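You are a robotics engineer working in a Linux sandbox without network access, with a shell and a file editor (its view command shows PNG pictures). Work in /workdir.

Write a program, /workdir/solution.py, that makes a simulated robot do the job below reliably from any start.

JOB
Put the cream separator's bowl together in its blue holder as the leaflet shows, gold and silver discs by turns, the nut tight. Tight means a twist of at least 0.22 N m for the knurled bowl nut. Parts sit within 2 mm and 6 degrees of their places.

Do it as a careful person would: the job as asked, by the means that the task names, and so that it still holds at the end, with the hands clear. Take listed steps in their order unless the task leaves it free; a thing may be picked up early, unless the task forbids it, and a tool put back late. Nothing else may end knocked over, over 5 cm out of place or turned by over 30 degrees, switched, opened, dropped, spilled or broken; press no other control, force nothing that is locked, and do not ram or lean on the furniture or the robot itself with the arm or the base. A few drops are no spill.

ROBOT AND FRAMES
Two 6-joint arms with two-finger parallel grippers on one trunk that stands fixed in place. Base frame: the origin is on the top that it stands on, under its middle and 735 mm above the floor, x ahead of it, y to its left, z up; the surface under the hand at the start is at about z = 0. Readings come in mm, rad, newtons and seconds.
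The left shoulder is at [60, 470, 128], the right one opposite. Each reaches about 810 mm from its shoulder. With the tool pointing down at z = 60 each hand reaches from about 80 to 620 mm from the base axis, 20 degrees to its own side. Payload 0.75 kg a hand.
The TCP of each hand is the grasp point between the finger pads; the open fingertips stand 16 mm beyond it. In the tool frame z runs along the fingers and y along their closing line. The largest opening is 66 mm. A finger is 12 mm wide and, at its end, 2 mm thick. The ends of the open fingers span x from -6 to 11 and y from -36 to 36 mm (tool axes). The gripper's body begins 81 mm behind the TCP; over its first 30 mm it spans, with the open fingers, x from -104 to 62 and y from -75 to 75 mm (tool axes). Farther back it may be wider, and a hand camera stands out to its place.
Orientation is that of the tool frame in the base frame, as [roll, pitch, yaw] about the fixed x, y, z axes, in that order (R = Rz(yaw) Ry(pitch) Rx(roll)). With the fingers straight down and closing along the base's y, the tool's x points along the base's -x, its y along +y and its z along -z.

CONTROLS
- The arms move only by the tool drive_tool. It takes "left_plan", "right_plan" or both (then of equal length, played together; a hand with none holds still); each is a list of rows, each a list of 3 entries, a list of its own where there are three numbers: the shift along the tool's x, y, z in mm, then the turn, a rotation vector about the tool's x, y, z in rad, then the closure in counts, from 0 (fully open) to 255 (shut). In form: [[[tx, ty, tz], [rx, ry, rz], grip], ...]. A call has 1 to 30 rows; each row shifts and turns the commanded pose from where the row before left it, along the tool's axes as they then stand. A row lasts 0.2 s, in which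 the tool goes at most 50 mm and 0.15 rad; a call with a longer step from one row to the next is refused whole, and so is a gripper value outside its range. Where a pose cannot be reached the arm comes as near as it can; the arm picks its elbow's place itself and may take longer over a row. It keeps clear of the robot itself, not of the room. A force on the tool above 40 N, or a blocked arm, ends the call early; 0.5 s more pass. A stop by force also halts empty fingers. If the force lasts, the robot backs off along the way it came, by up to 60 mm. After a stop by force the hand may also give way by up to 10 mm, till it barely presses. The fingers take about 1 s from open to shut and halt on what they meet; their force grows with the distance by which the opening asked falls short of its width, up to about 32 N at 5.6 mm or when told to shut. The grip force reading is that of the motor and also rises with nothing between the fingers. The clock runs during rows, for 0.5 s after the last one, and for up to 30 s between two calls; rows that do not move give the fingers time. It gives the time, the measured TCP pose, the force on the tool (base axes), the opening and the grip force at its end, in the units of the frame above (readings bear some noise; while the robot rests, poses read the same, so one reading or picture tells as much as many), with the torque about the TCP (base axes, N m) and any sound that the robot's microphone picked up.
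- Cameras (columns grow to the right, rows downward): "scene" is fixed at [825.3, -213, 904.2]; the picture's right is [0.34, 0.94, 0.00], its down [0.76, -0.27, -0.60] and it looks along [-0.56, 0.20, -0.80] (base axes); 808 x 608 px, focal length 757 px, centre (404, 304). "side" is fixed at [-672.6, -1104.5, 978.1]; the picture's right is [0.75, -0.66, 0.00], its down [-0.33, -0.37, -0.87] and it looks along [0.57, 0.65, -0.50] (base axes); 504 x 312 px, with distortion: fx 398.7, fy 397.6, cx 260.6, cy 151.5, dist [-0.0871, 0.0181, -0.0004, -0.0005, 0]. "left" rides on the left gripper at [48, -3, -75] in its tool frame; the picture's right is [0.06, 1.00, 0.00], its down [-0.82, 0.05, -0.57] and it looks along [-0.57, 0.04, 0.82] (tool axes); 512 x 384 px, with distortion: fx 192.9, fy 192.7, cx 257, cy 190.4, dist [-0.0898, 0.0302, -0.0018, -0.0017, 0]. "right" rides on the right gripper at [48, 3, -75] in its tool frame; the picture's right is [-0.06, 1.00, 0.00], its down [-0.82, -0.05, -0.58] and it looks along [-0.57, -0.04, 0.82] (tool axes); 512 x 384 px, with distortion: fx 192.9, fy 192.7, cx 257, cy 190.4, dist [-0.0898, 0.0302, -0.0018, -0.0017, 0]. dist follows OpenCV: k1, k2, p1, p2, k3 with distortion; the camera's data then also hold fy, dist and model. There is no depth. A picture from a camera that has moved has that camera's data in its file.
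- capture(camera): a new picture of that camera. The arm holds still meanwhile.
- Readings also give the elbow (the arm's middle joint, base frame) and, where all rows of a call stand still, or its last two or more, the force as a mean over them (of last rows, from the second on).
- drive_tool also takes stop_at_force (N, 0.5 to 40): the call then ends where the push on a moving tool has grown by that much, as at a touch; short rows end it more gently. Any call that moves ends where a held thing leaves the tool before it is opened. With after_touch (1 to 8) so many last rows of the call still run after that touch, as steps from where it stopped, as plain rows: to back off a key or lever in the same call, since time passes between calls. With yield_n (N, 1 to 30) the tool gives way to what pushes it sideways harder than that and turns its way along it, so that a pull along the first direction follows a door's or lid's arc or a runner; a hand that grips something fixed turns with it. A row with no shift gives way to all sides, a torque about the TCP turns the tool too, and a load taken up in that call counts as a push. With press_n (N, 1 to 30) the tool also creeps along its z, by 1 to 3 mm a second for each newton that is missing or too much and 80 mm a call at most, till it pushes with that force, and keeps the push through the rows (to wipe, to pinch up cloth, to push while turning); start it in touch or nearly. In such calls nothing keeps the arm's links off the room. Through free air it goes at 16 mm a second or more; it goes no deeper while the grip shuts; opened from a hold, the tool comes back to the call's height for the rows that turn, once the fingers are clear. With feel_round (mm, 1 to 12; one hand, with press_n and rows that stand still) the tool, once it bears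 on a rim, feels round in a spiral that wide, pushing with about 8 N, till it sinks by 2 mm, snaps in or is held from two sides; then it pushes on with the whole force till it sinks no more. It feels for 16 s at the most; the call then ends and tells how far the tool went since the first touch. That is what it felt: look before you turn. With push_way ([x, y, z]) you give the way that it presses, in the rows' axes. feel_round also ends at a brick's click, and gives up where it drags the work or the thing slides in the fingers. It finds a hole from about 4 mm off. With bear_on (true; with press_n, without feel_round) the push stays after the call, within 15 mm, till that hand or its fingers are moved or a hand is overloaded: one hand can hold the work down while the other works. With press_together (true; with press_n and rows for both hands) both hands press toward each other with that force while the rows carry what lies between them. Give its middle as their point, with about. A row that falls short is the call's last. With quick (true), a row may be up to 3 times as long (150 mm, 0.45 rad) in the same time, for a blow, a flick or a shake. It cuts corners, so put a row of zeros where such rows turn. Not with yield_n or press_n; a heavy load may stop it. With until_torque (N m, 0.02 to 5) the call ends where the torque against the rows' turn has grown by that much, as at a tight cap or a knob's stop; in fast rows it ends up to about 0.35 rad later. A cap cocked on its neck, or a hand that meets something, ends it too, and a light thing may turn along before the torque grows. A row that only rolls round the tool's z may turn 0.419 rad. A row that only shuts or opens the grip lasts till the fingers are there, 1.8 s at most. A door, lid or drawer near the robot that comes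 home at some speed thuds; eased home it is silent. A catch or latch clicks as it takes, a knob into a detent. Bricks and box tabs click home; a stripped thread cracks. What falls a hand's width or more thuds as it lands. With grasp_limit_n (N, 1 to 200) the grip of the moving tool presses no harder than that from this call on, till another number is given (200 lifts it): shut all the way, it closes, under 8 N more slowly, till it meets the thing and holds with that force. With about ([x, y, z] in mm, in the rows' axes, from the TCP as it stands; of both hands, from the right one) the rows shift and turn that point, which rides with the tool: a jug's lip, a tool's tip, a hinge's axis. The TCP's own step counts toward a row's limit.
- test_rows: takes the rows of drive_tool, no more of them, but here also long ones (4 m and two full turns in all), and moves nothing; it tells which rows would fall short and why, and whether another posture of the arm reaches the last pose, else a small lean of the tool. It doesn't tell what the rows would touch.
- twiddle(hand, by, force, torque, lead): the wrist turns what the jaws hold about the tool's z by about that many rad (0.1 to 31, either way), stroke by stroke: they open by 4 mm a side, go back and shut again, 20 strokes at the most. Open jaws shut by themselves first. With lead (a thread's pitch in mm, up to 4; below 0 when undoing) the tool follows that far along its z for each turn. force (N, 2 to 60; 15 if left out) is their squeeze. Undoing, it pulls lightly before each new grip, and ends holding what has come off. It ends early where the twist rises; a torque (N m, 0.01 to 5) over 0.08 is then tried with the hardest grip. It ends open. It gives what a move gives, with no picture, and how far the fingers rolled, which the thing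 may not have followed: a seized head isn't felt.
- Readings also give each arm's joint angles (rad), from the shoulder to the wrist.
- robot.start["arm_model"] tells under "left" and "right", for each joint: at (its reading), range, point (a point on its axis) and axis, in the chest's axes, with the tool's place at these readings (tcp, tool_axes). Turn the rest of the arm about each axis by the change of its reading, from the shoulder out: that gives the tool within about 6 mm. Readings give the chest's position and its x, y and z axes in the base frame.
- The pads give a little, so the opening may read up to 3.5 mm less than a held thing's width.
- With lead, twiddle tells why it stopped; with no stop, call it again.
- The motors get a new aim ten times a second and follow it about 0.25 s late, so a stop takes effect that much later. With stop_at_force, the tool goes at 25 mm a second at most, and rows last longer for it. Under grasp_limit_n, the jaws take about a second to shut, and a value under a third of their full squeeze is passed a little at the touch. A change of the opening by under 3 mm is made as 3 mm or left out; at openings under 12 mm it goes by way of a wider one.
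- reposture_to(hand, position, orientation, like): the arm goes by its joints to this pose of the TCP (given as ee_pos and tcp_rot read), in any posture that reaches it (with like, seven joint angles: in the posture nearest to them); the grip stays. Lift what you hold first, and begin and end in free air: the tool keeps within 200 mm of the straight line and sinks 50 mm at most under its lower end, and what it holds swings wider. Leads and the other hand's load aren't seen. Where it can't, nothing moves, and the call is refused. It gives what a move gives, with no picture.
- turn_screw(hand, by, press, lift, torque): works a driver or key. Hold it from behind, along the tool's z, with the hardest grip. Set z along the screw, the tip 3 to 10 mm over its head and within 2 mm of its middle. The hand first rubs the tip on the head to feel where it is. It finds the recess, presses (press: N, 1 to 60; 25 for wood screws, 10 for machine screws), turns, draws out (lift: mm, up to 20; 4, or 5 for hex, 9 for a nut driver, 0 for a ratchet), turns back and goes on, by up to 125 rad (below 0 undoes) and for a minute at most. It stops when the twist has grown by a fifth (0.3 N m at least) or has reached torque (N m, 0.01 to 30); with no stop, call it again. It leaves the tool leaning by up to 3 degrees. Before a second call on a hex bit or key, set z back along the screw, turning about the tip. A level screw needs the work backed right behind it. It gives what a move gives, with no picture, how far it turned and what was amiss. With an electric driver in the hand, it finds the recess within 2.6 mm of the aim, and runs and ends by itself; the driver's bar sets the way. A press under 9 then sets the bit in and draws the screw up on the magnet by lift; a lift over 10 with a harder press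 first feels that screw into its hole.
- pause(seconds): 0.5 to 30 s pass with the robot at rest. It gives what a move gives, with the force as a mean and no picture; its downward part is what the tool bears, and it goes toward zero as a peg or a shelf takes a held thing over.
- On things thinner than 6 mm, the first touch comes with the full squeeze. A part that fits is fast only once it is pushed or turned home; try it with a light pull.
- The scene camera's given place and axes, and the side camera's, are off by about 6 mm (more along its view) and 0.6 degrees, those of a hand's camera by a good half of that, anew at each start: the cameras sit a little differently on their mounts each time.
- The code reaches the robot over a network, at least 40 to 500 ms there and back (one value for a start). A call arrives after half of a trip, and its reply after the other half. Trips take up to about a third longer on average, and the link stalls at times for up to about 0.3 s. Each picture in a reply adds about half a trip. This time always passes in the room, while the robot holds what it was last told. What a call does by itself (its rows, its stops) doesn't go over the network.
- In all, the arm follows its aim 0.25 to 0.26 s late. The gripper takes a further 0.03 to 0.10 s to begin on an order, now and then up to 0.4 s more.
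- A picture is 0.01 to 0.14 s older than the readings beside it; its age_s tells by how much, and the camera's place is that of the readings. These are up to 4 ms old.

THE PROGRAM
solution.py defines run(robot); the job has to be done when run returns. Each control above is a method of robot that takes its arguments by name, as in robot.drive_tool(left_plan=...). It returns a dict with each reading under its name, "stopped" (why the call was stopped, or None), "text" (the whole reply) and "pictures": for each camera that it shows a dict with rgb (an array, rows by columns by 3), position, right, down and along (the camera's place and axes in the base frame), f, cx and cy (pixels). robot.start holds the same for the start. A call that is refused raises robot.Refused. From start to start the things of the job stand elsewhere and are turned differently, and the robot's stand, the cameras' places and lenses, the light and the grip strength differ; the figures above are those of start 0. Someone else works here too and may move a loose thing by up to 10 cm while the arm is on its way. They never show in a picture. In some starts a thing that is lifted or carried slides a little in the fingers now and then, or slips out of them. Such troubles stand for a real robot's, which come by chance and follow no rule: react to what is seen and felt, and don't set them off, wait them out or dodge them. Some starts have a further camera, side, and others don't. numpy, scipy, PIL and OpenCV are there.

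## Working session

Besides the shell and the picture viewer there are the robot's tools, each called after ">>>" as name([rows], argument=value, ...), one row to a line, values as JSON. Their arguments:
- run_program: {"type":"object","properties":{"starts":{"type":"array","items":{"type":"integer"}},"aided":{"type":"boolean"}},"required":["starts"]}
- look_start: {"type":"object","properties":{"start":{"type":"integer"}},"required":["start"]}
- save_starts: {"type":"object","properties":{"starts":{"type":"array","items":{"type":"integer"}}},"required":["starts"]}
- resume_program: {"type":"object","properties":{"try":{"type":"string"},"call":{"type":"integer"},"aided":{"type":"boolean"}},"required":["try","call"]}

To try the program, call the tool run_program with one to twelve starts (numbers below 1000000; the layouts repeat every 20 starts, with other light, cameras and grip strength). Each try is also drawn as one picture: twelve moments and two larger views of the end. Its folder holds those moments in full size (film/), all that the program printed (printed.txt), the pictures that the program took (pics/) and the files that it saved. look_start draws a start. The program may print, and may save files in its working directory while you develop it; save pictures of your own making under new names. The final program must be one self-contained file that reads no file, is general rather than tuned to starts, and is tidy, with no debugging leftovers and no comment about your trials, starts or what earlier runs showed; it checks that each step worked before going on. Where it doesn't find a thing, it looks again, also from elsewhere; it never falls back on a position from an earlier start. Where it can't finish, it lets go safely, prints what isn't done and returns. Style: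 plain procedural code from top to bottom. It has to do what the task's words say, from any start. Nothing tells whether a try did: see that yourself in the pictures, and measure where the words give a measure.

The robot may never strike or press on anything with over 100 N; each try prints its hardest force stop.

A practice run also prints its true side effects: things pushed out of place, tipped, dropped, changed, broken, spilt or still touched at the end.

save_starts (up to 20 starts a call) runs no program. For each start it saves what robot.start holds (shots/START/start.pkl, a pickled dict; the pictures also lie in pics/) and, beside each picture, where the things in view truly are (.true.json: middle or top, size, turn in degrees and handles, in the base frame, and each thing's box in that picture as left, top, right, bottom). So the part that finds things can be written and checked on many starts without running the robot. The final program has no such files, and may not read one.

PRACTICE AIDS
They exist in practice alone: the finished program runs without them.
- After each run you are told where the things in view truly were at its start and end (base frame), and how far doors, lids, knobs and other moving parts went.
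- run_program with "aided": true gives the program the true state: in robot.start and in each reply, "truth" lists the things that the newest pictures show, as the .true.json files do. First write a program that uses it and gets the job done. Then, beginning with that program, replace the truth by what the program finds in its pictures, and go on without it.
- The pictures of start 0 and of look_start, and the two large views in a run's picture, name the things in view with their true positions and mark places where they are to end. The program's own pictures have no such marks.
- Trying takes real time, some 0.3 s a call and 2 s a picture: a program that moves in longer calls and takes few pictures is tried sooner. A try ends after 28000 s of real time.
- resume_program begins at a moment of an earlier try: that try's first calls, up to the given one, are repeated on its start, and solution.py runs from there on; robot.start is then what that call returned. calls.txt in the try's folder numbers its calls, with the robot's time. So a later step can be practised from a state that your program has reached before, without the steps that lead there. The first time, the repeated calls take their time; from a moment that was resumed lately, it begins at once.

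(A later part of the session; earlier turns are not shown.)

```bash
cd /workdir; ls; ls dev dev/parts runs; wc -l dev/parts/*.py; cat dev/parts/a_head.py
```

```text
dev
pics
runs
shots
solution.py
start0
dev:
__pycache__
an1.py
an2.py
an3.py
build.sh
cal1.pkl
cal1.py
cal2.pkl
cal2.py
core.py
fing.py
fing2.py
full.py
kin1.py
lib.py
m0.png
m1.png
mont.py
o.sh
parts
pf.py
pf2.py
pv.py
t1.pkl
t1.py
t2.py
t3.py
v.png
vis.py
w.png
wrap.py

dev/parts:
a_head.py
b_vision.py
c_motion.py
d_look.py
e_find.py
f_grip.py
g_fit.py
z_dev.py

runs:
002_start0
003_start0
003_start18
003_start3
003_start8
004_start17
004_start9
005_start3
006_start6
006_start7
007_start6
008_start0
009_start0
010_start0
011_start0
012_start0
013_start0
014_start0
015_start0
016_start0
  251 dev/parts/a_head.py
  307 dev/parts/b_vision.py
  208 dev/parts/c_motion.py
   92 dev/parts/d_look.py
  146 dev/parts/e_find.py
  216 dev/parts/f_grip.py
  126 dev/parts/g_fit.py
   18 dev/parts/z_dev.py
 1364 total
"""Puts a cream separator's bowl together in its blue holder.

Lengths are in mm. The working frame has its origin on the table top under the holder's socket and
its axes along the parts board. Each arm is calibrated against that board through its hand camera,
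and each part is measured in that camera before it is gripped, in the hand, and on its seat.
"""
import cv2
import numpy as np
from scipy.spatial.transform import Rotation

inv = np.linalg.inv
norm = np.linalg.norm
UP = np.array([0.0, 0.0, 1.0])
TOOL_DOWN = np.diag([-1.0, 1.0, -1.0])

# Half sections of the round parts, as (radius, height) from the underside round to the bore.
PROFILES = {
    "spindle": [(0, 11), (32.9, 11), (32.9, 19.1), (24.6, 19.1), (24.6, 23.4), (22.5, 25.1), (5.8, 25.1),
                (5.8, 107.5), (5, 109.2), (0, 109.2)],
    "ring": [(25, 0.7), (30, 0.7), (30, 4.7), (25, 4.7)],
    "distributor": [(6.1, 0), (24.2, 0), (24.2, 3.8), (14, 13.2), (10, 13.2), (10, 58.6), (9.1, 60.4), (6.1, 60.4)],
    "disc": [(10.3, 9), (25, 0), (25, 1.6), (15.1, 12.1), (10.3, 12.1)],
    "top disc": [(10.2, 9), (25, 0), (25, 1.9), (14.9, 12), (14.9, 26.1), (10.2, 26.1)],
    "hood": [(6.1, 0), (30.5, 0), (30.5, 48.8), (20.1, 58.5), (20.1, 74.7), (6.1, 74.7)],
    "nut": [(5.8, 0), (10, 0), (10, 4), (16.4, 4), (16.4, 17.2), (5.8, 17.2)],
}
# The corners of a profile whose circles show as clear edges, and those by which a part is sought.
CREASES = {"spindle": (1, 2, 3, 4, 8), "ring": (1, 2, 3), "distributor": (2, 4, 6, 7), "disc": (2, 3, 4),
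           "top disc": (2, 3, 4, 5), "hood": (1, 2, 3, 4, 5), "nut": (3, 4, 5)}
MARKS = {"ring": [(2, 3)], "top disc": [(2, 4, 5)], "spindle": [(2, 4)], "hood": [(4, 5)], "disc": [(2, 3, 4)],
         "distributor": [(2,), (6, 7)], "nut": [(4, 5)]}
FACES = {"ring": (2, 3), "top disc": (2, 3), "spindle": (2, 3), "hood": (4, 5), "disc": (2, 3),
         "distributor": (2, 3), "nut": (4, 5)}
NAMES = {("ring", "red"): "ring", ("top disc", "blue"): "top disc", ("spindle", "silver"): "spindle",
         ("hood", "silver"): "hood", ("disc", "gold"): "gold disc", ("disc", "silver"): "silver disc",
         ("distributor", "silver"): "distributor", ("nut", "gold"): "nut", ("nut", "silver"): "nut"}
KINDS = {name: kind for (kind, _), name in NAMES.items()}
STANDING_HEIGHTS = {"ring": (19.0,), "top disc": (26.0, 9.0), "disc": (26.0, 9.0)}

# How a part is held: the height on it, its width there, the place on the pads (tool x and z), the squeeze.
GRIPS = {"spindle": (72, 12, 3.5, 6, 30), "ring": (2.7, 28, 3.5, 11.5, 8), "distributor": (48, 20, 3.5, 6, 20),
         "disc": (1, 50, 3.5, 12.5, 15), "top disc": (21, 30, 3.5, 11, 20), "hood": (68, 40, 3.5, 10, 25),
         "nut": (11.5, 33, 0.0, 9, 20)}
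# The leaflet's steps: the part, and the height of its seat over the spindle's foot.
STEPS = [("spindle", 0.0), ("ring", 19.0), ("distributor", 25.0)]
STEPS += [(("gold disc", "silver disc")[k % 2], 28.0 + 3.0 * k) for k in range(8)]
STEPS += [("top disc", 52.0), ("hood", 24.0), ("nut", 98.5)]
# Heights over the spindle's foot: where a part first comes near something, and where it meets its fit.
ENTRIES = {"spindle": (11, 11), "ring": (95, 30), "distributor": (109, 109), "disc": (100, 76.5),
           "top disc": (100, 76.5), "hood": (70, 40), "nut": (109, 109)}
MOUTHS = {"disc": 9.0, "top disc": 9.0, "hood": 69.0}
FOOT_HALF, FOOT_HEIGHT, FOOT_CHAMFER = 12.0, 11.0, 1.5

# The parts board, the holder on it, and the slope behind it where the leaflet stands.
BOARD_TOP, SOCKET_TOP = 9.0, 39.0
BOARD_MIDDLE, BOARD_HALF = np.array([10.0, 0.0]), np.array([150.0, 440.0])
HOLDER_OUTLINES = [(55, 70, 23.5), (52, 67, 27.2), (26.5, 26.5, 39.2), (14.4, 14.4, 39.2)]
HOLDER_BLOCKS = HOLDER_OUTLINES[:3]
LEAFLET_FOOT, LEAFLET_SLOPE, LEAFLET_HALF = 190.0, 0.36, 300.0
# Where an arm looks over its side of the board: x, the distance from the middle, the heading.
SURVEYS = [[(130, 240, 0.2), (60, 330, 0.0), (0, 200, 0.0), (-70, 320, 0.0), (-120, 200, -0.1)],
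           [(100, 400, 0.5), (100, 150, 0.6), (-20, 130, 1.0), (-130, 110, 0.9), (-130, 280, -1.0), (20, 330, -1.2)]]

# Corners of a shut finger in the tool frame: both ends of its tip, its inner edge, its outer edge.
FINGER = np.array([[8.4, 0.5, 16.9], [-1.2, 0.0, 15.6], [-20.1, 5.3, -35.1], [16.1, 19.5, -23.8]])
FINGER_OUTLINE = np.array([[8.4, 0.5, 16.9], [15, 17, -19], [15, 90, -19], [-30, 90, -60], [-30, 8, -62],
                           [-1.2, 0.0, 15.6]])
# Boxes round a shut finger and round the gripper's body, each by two opposite corners.
FINGER_BOXES = np.array([[[-6, 0, 6], [11, 5, 16.5]], [[-10, 0, -8], [13, 12, 6]], [[-18, 0, -26], [17, 22, -8]],
                         [[-30, 0, -81], [25, 42, -26]]])
BODY_BOXES = np.array([[[-104, -75, -111], [62, 75, -81]], [[-115, -80, -200], [70, 80, -111]],
                       [[35, -20, -81], [62, 20, -65]]])
FULL_OPENING, FINGERTIP, PAD_GIVE = 66.0, 16.3, 2.2

JOINTS = [0, 1, 3, 4, 5, 6]
# How far each joint trails its aim, and the least turn that is worth asking of it.
JOINT_PLAY = np.array([5.5, 10, 7, 1.5, 2, 4]) / 1000
JOINT_STILL = np.array([0.3, 0.3, 0.4, 0.8, 0.8, 3]) / 1000
TRAVEL_HEIGHT = 150.0
# What is unknown about an arm: its joints' zeros, its stand's place and its camera's place.
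ARM_SPREAD = np.array([0.025, 0.012, 0.015, 0.045, 0.04, 0.045, 20, 20, 4, 0.005, 0.005, 0.04,
                       2.5, 2.5, 4.5, 0.006, 0.006, 0.006])
SIGHT_SPREAD = np.array([0.2, 0.2, 0.2, 0.001, 0.001, 0.001])


class Trouble(Exception):
    """A step that cannot be done."""


# ---------------------------------------------------------------- poses

def turn(vector):
    return cv2.Rodrigues(np.asarray(vector, float))[0]


def turn_of(matrix):
    return Rotation.from_matrix(matrix).as_rotvec()


def pose(place, axes=np.eye(3)):
    result = np.eye(4)
    result[:3, :3], result[:3, 3] = axes, place
    return result


def squared(axes):
    u, _, vt = np.linalg.svd(np.asarray(axes, float))
    return u @ vt


def twist(six):
    return pose(six[:3], turn(six[3:]))


def twist_of(frame):
    return np.r_[frame[:3, 3], turn_of(frame[:3, :3])]


def carry(frame, points):
    return points @ frame[:3, :3].T + frame[:3, 3]


def lean_of(frame):
    return np.arccos(np.clip(frame[2, 2], -1, 1))


def turn_between(a, b):
    axis = np.cross(a, b)
    return turn(axis / max(norm(axis), 1e-9) * np.arctan2(norm(axis), a @ b))


def hand_axes(heading, tilt):
    """Fingers down and leaning by tilt toward the heading, the camera on the other side."""
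    return turn(heading * UP) @ turn([0, -tilt, 0]) @ TOOL_DOWN


def heading_of(hand):
    return np.arctan2(-hand[0, 1], hand[1, 1])


def raised(frame, height):
    return pose(height * UP) @ frame


def wrapped(angle, period=2 * np.pi):
    return (angle + period / 2) % period - period / 2


def slopes(function, at, step=1e-3):
    base = function(at)
    return base, np.stack([(function(at + step * e) - base) / step for e in np.eye(len(at))], -1)


# ---------------------------------------------------------------- the arms' geometry

def given_camera(pic):
    return pose(pic["position"], squared(np.array([pic["right"], pic["down"], pic["along"]]).T))


def given_tool(reply, name):
    return pose(reply[name + "_ee_pos"], Rotation.from_euler("xyz", reply[name + "_tcp_rot"]).as_matrix())


def make_arm(start, name):
    model = start["arm_model"][name]
    chest = np.array([0, 0, start["chest position"][2]])
    axes = np.array(model["axis"])[JOINTS]
    mount = inv(given_tool(start, name)) @ given_camera(start["pictures"][name])
    arm = {"name": name, "at": np.array(model["at"])[JOINTS], "range": np.array(model["range"])[JOINTS],
           "axis": axes / norm(axes, axis=1)[:, None], "point": np.array(model["point"])[JOINTS] + chest,
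           "home": pose(model["tcp"] + chest, squared(np.array(model["tool_axes"]).T)),
           "mount": mount, "mount_errors": [], "lens": mount, "stand": np.eye(4), "shift": np.eye(4),
           "errors": np.zeros(len(ARM_SPREAD)), "doubt": np.eye(len(ARM_SPREAD)), "sights": [],
           "q": np.array(model["at"])[JOINTS], "lag": np.zeros(6), "play": JOINT_PLAY.copy(),
           "grip": 0, "held": None}
    take_readings(arm, start)
    return arm


def forward(arm, q):
    """The tool's pose as the robot reckons it, and how it changes with each joint."""
    frame, axes, points = np.eye(4), [], []
    for axis, point, angle in zip(arm["axis"], arm["point"], q - arm["at"]):
        axes.append(frame[:3, :3] @ axis)
        points.append(carry(frame, point))
        swing = turn(axis * angle)
        frame = frame @ pose(point - swing @ point, swing)
    frame = frame @ arm["home"]
    return frame, np.vstack([np.cross(axes, frame[:3, 3] - np.array(points)).T, np.array(axes).T])


def inverse(arm, goal, q):
    weights = np.array([1, 1, 1, 200, 200, 200.0])
    for _ in range(40):
        frame, jacobian = forward(arm, q)
        miss = weights * np.r_[goal[:3, 3] - frame[:3, 3], turn_of(goal[:3, :3] @ frame[:3, :3].T)]
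        if norm(miss) < 0.005:
            return q
        jacobian = jacobian * weights[:, None]
        step = np.linalg.solve(jacobian.T @ jacobian + np.eye(6), jacobian.T @ miss)
        q = q + step * min(1, 0.4 / np.abs(step).max())
    return None


def take_readings(arm, reply):
    arm["read"] = given_tool(reply, arm["name"])
    arm["width"] = reply[arm["name"] + "_width"]
    bias = twist(np.mean(arm["mount_errors"], axis=0)) if arm["mount_errors"] else np.eye(4)
    angles = np.array(reply[arm["name"] + "_joint angles"])[JOINTS]
    refined = inverse(arm, arm["read"] @ bias, angles)
    arm["q"] = angles if refined is None else refined


def camera_at(arm, q, errors):
    e = errors * ARM_SPREAD
    return twist(e[6:12]) @ arm["stand"] @ forward(arm, q + e[:6])[0] @ arm["mount"] @ twist(e[12:])


def hand_at(arm):
    """Where the hand truly is."""
    return arm["shift"] @ camera_at(arm, arm["q"], arm["errors"]) @ inv(arm["lens"])


def joints_for(arm, hand, q):
    """The joint readings at which the hand truly has this pose, or None if it is out of reach."""
    e = arm["errors"] * ARM_SPREAD
    camera = inv(arm["shift"] @ twist(e[6:12]) @ arm["stand"]) @ hand @ arm["lens"]
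    q = inverse(arm, camera @ inv(arm["mount"] @ twist(e[12:])), q + e[:6])
    if q is None:
        return None
    q = q - e[:6]
    inside = np.all(q > arm["range"][:, 0] + 0.05) and np.all(q < arm["range"][:, 1] - 0.05)
    return q if inside and q[2] > 0.42 else None


def shoulder_of(arm):
    return carry(twist((arm["errors"] * ARM_SPREAD)[6:12]) @ arm["stand"], arm["point"][1])


def heading_to(arm, place):
    way = place[:2] - shoulder_of(arm)[:2]
    return np.arctan2(way[1], way[0])


def posture_for(arm, hand):
    """Like joints_for, from a plain posture that points at the pose."""
    heading = heading_to(arm, hand[:3, 3])
    roll = wrapped(heading_of(hand) - heading)
    sign = arm["axis"][0, 2]
    return joints_for(arm, hand, np.array([sign * heading, 0.3, 1.2, 0.0, 1.5, -sign * roll]))
```

```bash
cd /workdir; cat dev/parts/b_vision.py dev/parts/c_motion.py
```

```text
# ---------------------------------------------------------------- edges of the models

def radius_of(kind):
    return max(radius for radius, _ in PROFILES[kind])


def height_of(kind):
    return max(height for _, height in PROFILES[kind])


def line(a, b, spacing):
    a, b = np.asarray(a, float), np.asarray(b, float)
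    count = max(1, round(norm(b - a) / spacing))
    along = (np.arange(count)[:, None] + 0.5) / count
    return np.hstack([a + along * (b - a), np.tile((b - a) / norm(b - a), (count, 1))])


def circle(radius, height):
    count = int(np.clip(3 * radius, 24, 64))
    cos, sin = np.cos(np.arange(count) * 2 * np.pi / count), np.sin(np.arange(count) * 2 * np.pi / count)
    return np.c_[radius * cos, radius * sin, np.full(count, height), -sin, cos, np.zeros(count)]


def rectangle(half_x, half_y, height, spacing):
    corners = [(half_x, half_y, height), (-half_x, half_y, height), (-half_x, -half_y, height),
               (half_x, -half_y, height)]
    return np.vstack([line(corners[k - 1], corners[k], spacing) for k in range(4)])


def carry_edges(frame, edges):
    """Edges are rows of a point and the direction of the edge there."""
    return np.hstack([carry(frame, edges[:, :3]), edges[:, 3:] @ frame[:3, :3].T])


def block_hides(block, points, eye):
    corner = np.array(block) - 0.05
    way = eye - points + 1e-9
    low, high = (corner * [-1, -1, 0] - points) / way, (corner - points) / way
    enter, leave = np.minimum(low, high).max(1), np.maximum(low, high).min(1)
    return (leave > enter) & (leave > 0) & (enter < 1)


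def part_hides(kind, frame, points, eye):
    profile = PROFILES[kind]
    points, eye = carry(inv(frame), points), carry(inv(frame), eye)
    length = norm(eye - points, axis=1)
    way = (eye - points) / length[:, None]
    hidden = np.zeros(len(points), bool)
    for (r0, z0), (r1, z1) in zip(profile, profile[1:] + profile[:1]):
        if z0 == z1:
            t = (z0 - points[:, 2]) / (way[:, 2] + 1e-12)
            radius = norm(points[:, :2] + t[:, None] * way[:, :2], axis=1)
            hidden |= (t > 0.3) & (t < length) & (radius > min(r0, r1)) & (radius < max(r0, r1))
        elif r0 or r1:
            slope = (r1 - r0) / (z1 - z0)
            radius, widening = r0 + slope * (points[:, 2] - z0), slope * way[:, 2]
            a = (way[:, :2] ** 2).sum(1) - widening ** 2 + 1e-12
            b = (points[:, :2] * way[:, :2]).sum(1) - radius * widening
            square = b * b - a * ((points[:, :2] ** 2).sum(1) - radius ** 2)
            for sign in (-1, 1):
                t = (sign * np.sqrt(np.maximum(square, 0)) - b) / a
                z = points[:, 2] + t * way[:, 2]
                hidden |= (square > 0) & (t > 0.3) & (t < length) & (z > min(z0, z1)) & (z < max(z0, z1))
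    return hidden


def part_edges(kind, frame, eye):
    """The circles and outlines of a part that an eye sees, in the part's own frame."""
    profile = PROFILES[kind]
    edges = [circle(*profile[k]) for k in CREASES[kind]]
    x, y, z = carry(inv(frame), eye)
    for (r0, z0), (r1, z1) in zip(profile, profile[1:]):
        cos = (r0 + (r1 - r0) * (z - z0) / (z1 - z0)) / max(np.hypot(x, y), 1e-6) if z1 - z0 > 4 else 1
        if abs(cos) < 1:
            for angle in np.arctan2(y, x) + np.arccos(cos) * np.array([-1, 1]):
                out = np.array([np.cos(angle), np.sin(angle), 0])
                edges.append(line(r0 * out + z0 * UP, r1 * out + z1 * UP, 2.5))
    edges = np.vstack(edges)
    return edges[~part_hides(kind, np.eye(4), edges[:, :3], np.array([x, y, z]))]


def unhidden(edges, frame, eye, things):
    """Leaves out the edges that lie behind the holder or behind one of the things."""
    points = carry(frame, edges[:, :3])
    hidden = np.zeros(len(points), bool)
    for block in HOLDER_BLOCKS:
        hidden |= block_hides(block, points, eye)
    rays = (points - eye) / norm(points - eye, axis=1)[:, None]
    for kind, place in things:
        radius, height = radius_of(kind), height_of(kind)
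        near = norm(np.cross(carry(place, height / 2 * UP) - eye, rays), axis=1) < np.hypot(radius, height / 2)
        if near.any():
            hidden[near] |= part_hides(kind, place, points[near], eye)
    return edges[~hidden]


def board_edges(eye, things):
    edges = [rectangle(*outline, 3.0) for outline in HOLDER_OUTLINES]
    edges.append(rectangle(*BOARD_HALF, BOARD_TOP, 8.0) + np.r_[BOARD_MIDDLE, 0, 0, 0, 0])
    return unhidden(np.vstack(edges), np.eye(4), eye, things)


def finger_points(points, width, side):
    return (points + [0, width / 2, 0]) * [1, side, 1]


def finger_edges(width):
    edges = []
    for side in (-1, 1):
        a, b, c, d = finger_points(FINGER, width, side)
        edges += [line(0.85 * a + 0.15 * b, 0.15 * a + 0.85 * b, 0.9), line(0.97 * b + 0.03 * c, c, 2.0),
                  line(0.94 * a + 0.06 * d, d, 1.8)]
    return np.vstack(edges)


# ---------------------------------------------------------------- fitting models to pictures

def project(pic, points):
    depth = np.maximum(points[..., 2], 1.0)
    x, y = np.clip(points[..., 0] / depth, -4, 4), np.clip(points[..., 1] / depth, -4, 4)
    k1, k2, p1, p2, k3 = pic.get("dist", np.zeros(5))
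    r2 = x * x + y * y
    scale = 1 + r2 * (k1 + r2 * (k2 + r2 * k3))
    return np.stack([pic["f"] * (x * scale + 2 * p1 * x * y + p2 * (r2 + 2 * x * x)) + pic["cx"],
                     pic.get("fy", pic["f"]) * (y * scale + p1 * (r2 + 2 * y * y) + 2 * p2 * x * y) + pic["cy"]], -1)


def on_plane(pic, pixels, height):
    """Where the rays through these pixels meet a level plane."""
    lens = np.array([[pic["f"], 0, pic["cx"]], [0, pic.get("fy", pic["f"]), pic["cy"]], [0, 0, 1]])
    flat = cv2.undistortPoints(np.array(pixels, float).reshape(-1, 1, 2), lens,
                               np.array(pic.get("dist", np.zeros(5)), float)).reshape(-1, 2)
    rays = np.c_[flat, np.ones(len(flat))] @ pic["pose"][:3, :3].T
    eye = pic["pose"][:3, 3]
    return eye + rays * ((height - eye[2]) / np.minimum(rays[:, 2:], -1e-3))


def in_picture(pic, points, directions):
    """Pixels and edge normals of points in the camera's frame, and whether each can be seen."""
    pixels = project(pic, points)
    along = project(pic, points + 0.1 * directions) - pixels
    along /= norm(along, axis=-1, keepdims=True) + 1e-12
    rows, columns = pic["clear"].shape
    clear = pic["clear"][np.clip(pixels[..., 1] + 0.5, 0, rows - 1).astype(int),
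                         np.clip(pixels[..., 0] + 0.5, 0, columns - 1).astype(int)]
    return pixels, np.stack([-along[..., 1], along[..., 0]], -1), clear & (points[..., 2] > 10)


def prepare(pic, frame, outlines=()):
    """A picture with its camera's pose, ready for fitting; outlines are pixels to be left out."""
    covered = np.zeros(pic["rgb"].shape[:2], np.uint8)
    for outline in outlines:
        cv2.fillPoly(covered, [np.clip(outline, -4000, 4000).round().astype(np.int32)], 1)
    covered[[0, -1]] = covered[:, [0, -1]] = 1
    tones = 0.5 * pic["rgb"].astype(np.float32) + 45 * np.log(pic["rgb"].astype(np.float32) + 30)
    return dict(pic, pose=frame, clear=cv2.dilate(covered, np.ones((7, 7), np.uint8)) == 0,
                tones=cv2.GaussianBlur(tones, (0, 0), 0.7), maps={})


def sample(image, pixels):
    grid = pixels.reshape(len(pixels), -1, 2).astype(np.float32)
    values = cv2.remap(image, grid[..., 0], grid[..., 1], cv2.INTER_CUBIC, borderMode=cv2.BORDER_REPLICATE)
    return values.reshape(pixels.shape[:-1] + (3,))


def edge_maps(pic, blur):
    """How clearly each pixel lies on an edge, for each of eight directions of the normal."""
    if blur not in pic["maps"]:
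        smooth = cv2.GaussianBlur(pic["tones"], (0, 0), 0.8)
        gx, gy = cv2.Sobel(smooth, cv2.CV_32F, 1, 0) / 8, cv2.Sobel(smooth, cv2.CV_32F, 0, 1) / 8
        slope = [norm(gx * np.cos(a) + gy * np.sin(a), axis=2) for a in np.arange(8) * np.pi / 8]
        maps = [np.clip((slope[k] - slope[k - 4]) / 7, -0.6, 1) for k in range(8)]
        pic["maps"][blur] = np.stack([cv2.GaussianBlur(m, (0, 0), blur) for m in maps])
    return pic["maps"][blur]


def shifted(frame, shifts):
    frames = np.tile(frame, (len(shifts), 1, 1))
    frames[:, :3, 3] += shifts
    return frames


def scan(pic, edges, frames, blur):
    """For each of these poses of the edges: their summed match with the picture, and how many are in view."""
    maps, edges = edge_maps(pic, blur), edges.astype(np.float32)
    totals, counts = [], []
    for chunk in np.array_split((inv(pic["pose"]) @ frames).astype(np.float32), 1 + len(frames) * len(edges) // 100000):
        axes = chunk[:, :3, :3].transpose(0, 2, 1)
        pixels, normals, clear = in_picture(pic, edges[:, :3] @ axes + chunk[:, None, :3, 3], edges[:, 3:] @ axes)
        sector = np.round(np.arctan2(normals[..., 1], normals[..., 0]) * 8 / np.pi).astype(int) % 8
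        cell = np.where(clear[..., None], pixels + 0.5, 0).astype(int)
        totals.append((maps[sector, cell[..., 1], cell[..., 0]] * clear).sum(1))
        counts.append(clear.sum(1))
    return np.concatenate(totals), np.concatenate(counts)


def nearest_edges(pic, pixels, normals, reach):
    """How far along each normal the picture has an edge, and how clear that edge is."""
    steps = np.arange(-reach - 1, reach + 1.01, 0.5)
    rays = pixels[:, None] + steps[:, None] * normals[:, None]
    tones = sum(sample(pic["tones"], rays + side * normals[:, None, ::-1] * [1, -1]) for side in (-1, 0, 1)) / 3
    slope, steps = norm(tones[:, 2:] - tones[:, :-2], axis=2), steps[1:-1]
    peak = (slope[:, 1:-1] >= slope[:, :-2]) & (slope[:, 1:-1] > slope[:, 2:])
    merit = peak * np.minimum(slope[:, 1:-1], 20) * np.exp(-(steps[1:-1] / reach) ** 2)
    best, rows = merit.argmax(1) + 1, np.arange(len(pixels))
    before, top, after = slope[rows, best - 1], slope[rows, best], slope[rows, best + 1]
    offset = steps[best] + np.clip(0.25 * (before - after) / np.minimum(before - 2 * top + after, -1e-6), -0.5, 0.5)
    return offset, np.clip((top - 3) / 8, 0, 1) * peak.any(1)


def fit(pics, edges_seen, placed, start, reaches=(4, 3, 2, 2, 1.5, 1.5)):
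    """Fits the pose placed(u) of a model to pictures; u is expected to be about 0 +- 1.

    Gives u, the information that the pictures hold about it, the share of the model's edges in view
    that were found, and their number.
    """
    u = np.array(start, float)
    for reach in reaches:
        frame, rows, offsets, trust = placed(u), [], [], []
        for pic in pics:
            edges = edges_seen(frame, pic["pose"][:3, 3])
            view = inv(pic["pose"])
            pixels, normals, clear = in_picture(pic, *np.hsplit(carry_edges(view @ frame, edges), 2))
            if clear.any():
                points, normals = edges[clear, :3], normals[clear]
                offset, clarity = nearest_edges(pic, pixels[clear], normals, reach)
                rows.append(slopes(lambda v: (project(pic, carry(view @ placed(v), points)) * normals).sum(1), u)[1])
                offsets.append(offset)
                trust.append(clarity)
        if not rows:
            return u, np.zeros((len(u), len(u))), 0.0, 0
        rows, offsets, trust, step = np.vstack(rows), np.concatenate(offsets), np.concatenate(trust), 0 * u
        for _ in range(5):
            weights = trust / (1 + ((offsets - rows @ step) / (0.25 * reach)) ** 2) / (0.5 * reach) ** 2
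            information = rows.T @ (weights[:, None] * rows)
            step = np.linalg.solve(information + np.eye(len(u)), rows.T @ (weights * offsets) - u)
        u = u + step
    return u, information, np.mean(trust * (np.abs(offsets - rows @ step) < 0.8)), len(offsets)


def grid(*axes):
    return np.stack(np.meshgrid(*axes, indexing="ij"), -1).reshape(-1, len(axes))


def span(half, step):
    count = int(half / step)
    return step * np.arange(-count, count + 1)


# ---------------------------------------------------------------- calibration

def locate_fingers(arm, pics):
    """Finds where the hand camera sits relative to the fingers, which it has in view."""
    pics = [prepare(pic, np.eye(4)) for pic in pics]
    edges, spread = finger_edges(arm["width"]), ARM_SPREAD[12:]
    shifts = grid(span(8, 1), span(8, 1), span(14, 2))
    best = shifts[np.argmax(sum(scan(pic, edges, shifted(inv(arm["mount"]), -shifts), 1.0)[0] for pic in pics))]
    u, _, support, _ = fit(pics, lambda frame, eye: edges, lambda v: inv(arm["mount"] @ twist(v * spread)),
                           np.r_[best, 0, 0, 0] / spread)
    if support < 0.6:
        raise Trouble(f"the {arm['name']} fingers were not found in their camera")
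    arm["lens"] = arm["mount"] @ twist(u * spread)


def calibrate(arm):
    """Fits the arm's errors to all the camera poses that were measured on the board."""
    errors = arm["errors"]
    for _ in range(3 if len(arm["sights"]) < 6 else 1):
        information, pull = np.eye(len(errors)), -errors
        for q, camera, root in arm["sights"]:
            miss, rows = slopes(lambda e: root @ twist_of(inv(camera) @ camera_at(arm, q, e)), errors)
            weight = 1 / (1 + miss @ miss / 30)
            information, pull = information + weight * rows.T @ rows, pull - weight * rows.T @ miss
        errors = errors + np.linalg.solve(information, pull)
    arm["errors"], arm["doubt"] = errors, inv(information)


def find_camera(arm, pic, things):
    """Measures the camera's pose on the board and the holder. Gives None if they do not show well."""
    guess = pic["pose"]
    _, rows = slopes(lambda e: twist_of(inv(guess) @ camera_at(arm, arm["q"], e)), arm["errors"])
    root = np.linalg.cholesky(rows @ arm["doubt"] @ rows.T + np.diag(2 * SIGHT_SPREAD) ** 2)
    edges = board_edges(guess[:3, 3], things)

    def placed(u):
        return guess @ inv(twist(root @ u)) @ inv(guess)

    starts, reaches = [np.zeros(6)], (3, 2, 1.5, 1.5)
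    if norm(root[:3]) + 200 * norm(root[3:]) > 4:
        steps = span(1.5 * norm(root[:3]) + 10, 3)
        shifts = grid(steps, steps, [0.0])
        tries = []
        for u in np.random.default_rng(0).normal(size=(24, 6)):
            totals, counts = scan(pic, edges[::4], shifted(placed(u), shifts), 2.0)
            scores = totals / (counts + 20)
            moved = pose(shifts[scores.argmax()]) @ placed(u)
            tries.append((scores.max(), np.linalg.solve(root, twist_of(inv(guess) @ inv(moved) @ guess))))
        starts = [u for _, u in sorted(tries, key=lambda t: -t[0])[:4]]
        reaches = (8, 6, 4, 3, 2, 2, 1.5, 1.5)
    u, information, support, count = max((fit([pic], lambda frame, eye: edges, placed, u, reaches) for u in starts),
                                         key=lambda result: result[2])
    if support < 0.5 or count < 60:
        return None
    scatter = root @ inv(information / 4 + 1e-3 * np.eye(6)) @ root.T + np.diag(SIGHT_SPREAD) ** 2
    return guess @ twist(root @ u), np.linalg.cholesky(inv(scatter)).T, support, count



# ---------------------------------------------------------------- room for the hand

def skin(kind):
    corners = np.array(PROFILES[kind], float)
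    rims = np.vstack([np.linspace(a, b, 2 + int(norm(b - a) / 8)) for a, b in zip(corners, corners[1:])])
    return np.vstack([circle(radius, height)[::2, :3] for radius, height in rims])


def things_in(cell, without=None):
    return [(part["kind"], part["frame"]) for part in cell["parts"] if part is not without]


def obstacles(cell, without=None):
    points = [rectangle(*block, 6.0)[:, :3] for block in HOLDER_BLOCKS]
    return np.vstack(points + [carry(frame, skin(kind)) for kind, frame in things_in(cell, without)])


def hand_boxes(width):
    fingers = [np.sort(finger_points(FINGER_BOXES, width, side), axis=1) for side in (-1, 1)]
    return np.vstack(fingers + [BODY_BOXES])


def hand_corners(hand, width):
    return carry(hand, np.vstack([grid(*box.T) for box in hand_boxes(width)]))


def room_for(hand, width, points):
    """How far the hand at this pose is from the points and from the leaflet."""
    boxes, points = hand_boxes(width)[:, :, None], carry(inv(hand), points)
    gaps = np.maximum(np.maximum(boxes[:, 0] - points, points - boxes[:, 1]), 0)
    x, y, z = hand_corners(hand, width).T
    to_leaflet = np.maximum(LEAFLET_FOOT + LEAFLET_SLOPE * z - x, np.abs(y) - LEAFLET_HALF)
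    return min(norm(gaps, axis=2).min(), to_leaflet.min())


# ---------------------------------------------------------------- moving

def play(cell, arm, rows, **options):
    """Runs rows, and sees that they ran through and that the hand still has its load."""
    for first in range(0, len(rows), 30):
        reply = cell["robot"].drive_tool(**{arm["name"] + "_plan": rows[first:first + 30]}, **options)
        take_readings(arm, reply)
        if reply["stopped"]:
            take_readings(arm, cell["robot"].pause(seconds=1.5))
            arm["lag"] = np.zeros(6)
        part = arm["held"]
        if part and arm["width"] < 0.72 * GRIPS[part["kind"]][1]:
            part["frame"], arm["held"] = hand_at(arm) @ part["in hand"], None
            raise forget(cell, part, "is not in the hand")
        if reply["stopped"]:
            raise Trouble(f"the {arm['name']} hand was stopped")


def drive(cell, arm, path, pace):
    """Moves through these joint angles, leading each joint by the play that its friction gives it."""
    lag, aims = arm["lag"], [arm["q"] + arm["lag"]]
    for before, after in zip([arm["q"]] + path, path):
        lag = np.where(np.abs(after - before) > JOINT_STILL, np.sign(after - before) * arm["play"], lag)
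        aims.append(after + lag)
    frames = [forward(arm, q)[0] for q in aims]
    steps = np.array([twist_of(inv(a) @ b) for a, b in zip(frames, frames[1:])])
    lengths = np.r_[0, np.cumsum(np.maximum(norm(steps[:, :3], axis=1) / pace, norm(steps[:, 3:], axis=1) / 0.13))]
    count = int(np.ceil(lengths[-1] + min(2, lengths[-1]) + 1e-6))
    shares = np.minimum(np.minimum(np.arange(count, 0, -1), np.arange(1, count + 1)), 3)
    marks = np.r_[0, np.cumsum(shares)] / shares.sum() * lengths[-1]
    frames = [forward(arm, q)[0] for q in np.array([np.interp(marks, lengths, q) for q in np.transpose(aims)]).T]
    steps = [twist_of(inv(a) @ b).tolist() for a, b in zip(frames, frames[1:])]
    rows = [[step[:3], step[3:], arm["grip"]] for step in steps + [[0.0] * 6]]
    play(cell, arm, rows)
    arm["lag"] = np.clip(aims[-1] - arm["q"], -arm["play"], arm["play"])


def ease(cell, arm, shift, pace=4.0):
    """Shifts the hand without turning it, which the arm does more smoothly. Learns the first joint's play."""
    q, lag, play_now = arm["q"], arm["lag"], arm["play"][0]
    goal = joints_for(arm, pose(shift) @ hand_at(arm), q)
    if goal is None:
        raise Trouble(f"the {arm['name']} hand cannot reach its goal")
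    swing = goal[0] - q[0]
    lead = np.sign(swing) * play_now - lag[0] if abs(swing) > 2 * JOINT_STILL[0] else 0.0
    step = carry(inv(forward(arm, q)[0]), forward(arm, goal + lead * np.eye(6)[0])[0][:3, 3])
    aim = inverse(arm, forward(arm, q + lag)[0] @ pose(step), q)
    count = 1 + int(norm(step) / pace)
    rows = [[(step / count).tolist(), [0, 0, 0], arm["grip"]]] * count + [[[0, 0, 0], [0, 0, 0], arm["grip"]]]
    if aim is None:
        raise Trouble(f"the {arm['name']} hand cannot reach its goal")
    play(cell, arm, rows)
    arm["lag"] = aim - arm["q"]
    behind, moved = np.sign(swing) * arm["lag"][0], np.sign(swing) * (arm["q"][0] - q[0])
    if lead and (moved > 0.001 or behind > play_now):
        if abs(lead) > play_now:
            arm["play"][0] = np.clip(play_now + 0.4 * (behind - play_now), 0.002, 0.01)
        arm["lag"][0] = np.sign(swing) * arm["play"][0]
    arm["lag"][0] = np.clip(arm["lag"][0], -arm["play"][0], arm["play"][0])


def sink(cell, arm, way_to_goal, up=UP, stride=3.0, slack=0.2):
    """Comes down a line in short steps and steers as it goes. Gives False if something holds the hand up.

    The arm's joints keep turning one way all the while, so their friction does not throw the hand aside.
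    """
    gains = []
    while len(gains) < 60:
        way, before = way_to_goal(), hand_at(arm)[:3, 3]
        depth = -way @ up
        if depth < 0.7:
            return True
        step, aside = min(depth, stride), way + depth * up
        aside *= 0.8 * max(0, 1 - slack / (norm(aside) + 1e-9))
        outward = turn(heading_to(arm, before) * UP) @ [1.0, 0, 0]
        excess = aside @ outward - np.clip(aside @ outward, -0.5 * step, 0.35 * step)
        ease(cell, arm, aside - excess * outward - step * up, 2.0)
        gains.append((step, (before - hand_at(arm)[:3, 3]) @ up))
        asked, made = np.sum(gains[-6:], axis=0)
        note("   .", way_to_goal(), arm["play"][0] * 1000)
        if asked - made > 10:
            return False
    return False


def straight(arm, start, goal, q):
    """Joint angles along a straight line, the hand turning the way that its wrist allows."""
    rolls = [wrapped(heading_of(end) - heading_to(arm, end[:3, 3])) for end in (start, goal)]
    first, last = [heading_to(arm, end[:3, 3]) + roll for end, roll in zip((start, goal), rolls)]
    lean = turn(-first * UP) @ start[:3, :3]
    change = turn_of(lean.T @ turn(-last * UP) @ goal[:3, :3])
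    count = 1 + int(max(norm(goal[:3, 3] - start[:3, 3]) / 8, abs(last - first) / 0.05, norm(change) / 0.05))
    path = []
    for t in np.arange(1, count + 1) / count:
        axes = turn((first + t * (last - first)) * UP) @ lean @ turn(t * change)
        q = joints_for(arm, pose(start[:3, 3] + t * (goal[:3, 3] - start[:3, 3]), axes), q)
        if q is None:
            return None
        path.append(q)
    return path


def path_through(arm, frames):
    path = [arm["q"]]
    for start, goal in zip([hand_at(arm)] + frames, frames):
        piece = straight(arm, start, goal, path[-1])
        if piece is None:
            return None
        path += piece
    return path[1:]


def move(cell, arm, goal, pace=20.0):
    path = path_through(arm, [goal])
    if path is None:
        raise Trouble(f"the {arm['name']} hand cannot reach its goal")
    drive(cell, arm, path, pace)


def lowest_point(arm, hand):
    points = [hand_corners(hand, arm["width"])]
    if arm["held"]:
        points.append(carry(hand @ arm["held"]["in hand"], skin(arm["held"]["kind"])))
    return np.vstack(points)[:, 2].min()


def within_reach(arm, hand):
    """The pose itself, or else the nearest one toward the shoulder that the arm reaches."""
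    inward = turn(heading_to(arm, hand[:3, 3]) * UP) @ [-1.0, 0, 0]
    for back in range(0, 200, 10):
        if posture_for(arm, raised(pose(back * inward) @ hand, 4)) is not None:
            return pose(back * inward) @ hand
    return hand


def above(arm, hand):
    """The pose over this one from which the hand and its load pass over everything."""
    return within_reach(arm, raised(hand, max(0, TRAVEL_HEIGHT - lowest_point(arm, hand))))


def travel(cell, arm, goal):
    """Up, across and down to the goal."""
    corners = [above(arm, hand_at(arm)), above(arm, goal), goal]
    path = path_through(arm, corners)
    if path is None:
        path = path_through(arm, [corners[0], above(arm, rest_pose(arm))] + corners[1:])
    if path is None:
        raise Trouble(f"the {arm['name']} hand has no way to its goal")
    drive(cell, arm, path, 28.0 if arm["held"] else 45.0)


def rest_pose(arm):
    shoulder = shoulder_of(arm)
    place = np.array([shoulder[0] + 230, shoulder[1] - np.sign(shoulder[1]) * 60, 220])
    return pose(place, hand_axes(heading_to(arm, place), 0.0))


def rest(cell, arm):
    if norm(hand_at(arm)[:3, 3] - rest_pose(arm)[:3, 3]) > 30:
        travel(cell, arm, rest_pose(arm))


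def open_to(cell, arm, width, **options):
    """Moves the fingers. The joints are slackened first, or the fingers' shake would let them slip on."""
    q, lag = arm["q"], arm["lag"]
    step = 0.7 * carry(inv(forward(arm, q + lag)[0]), forward(arm, q)[0][:3, 3])
    rows = [[(step / 2).tolist(), [0, 0, 0], arm["grip"]]] * 2 + [[[0, 0, 0], [0, 0, 0], arm["grip"]]]
    arm["grip"] = int(np.clip(round(255 * (1 - width / FULL_OPENING)), 0, 255))
    play(cell, arm, rows + [[[0, 0, 0], [0, 0, 0], arm["grip"]]] * 3, **options)
    arm["lag"] = np.clip(0.3 * lag + q - arm["q"], -arm["play"], arm["play"])
    note("  shake", forward(arm, arm["q"])[0][:3, 3] - forward(arm, q)[0][:3, 3], lag[:3] * 1000, arm["width"])
```

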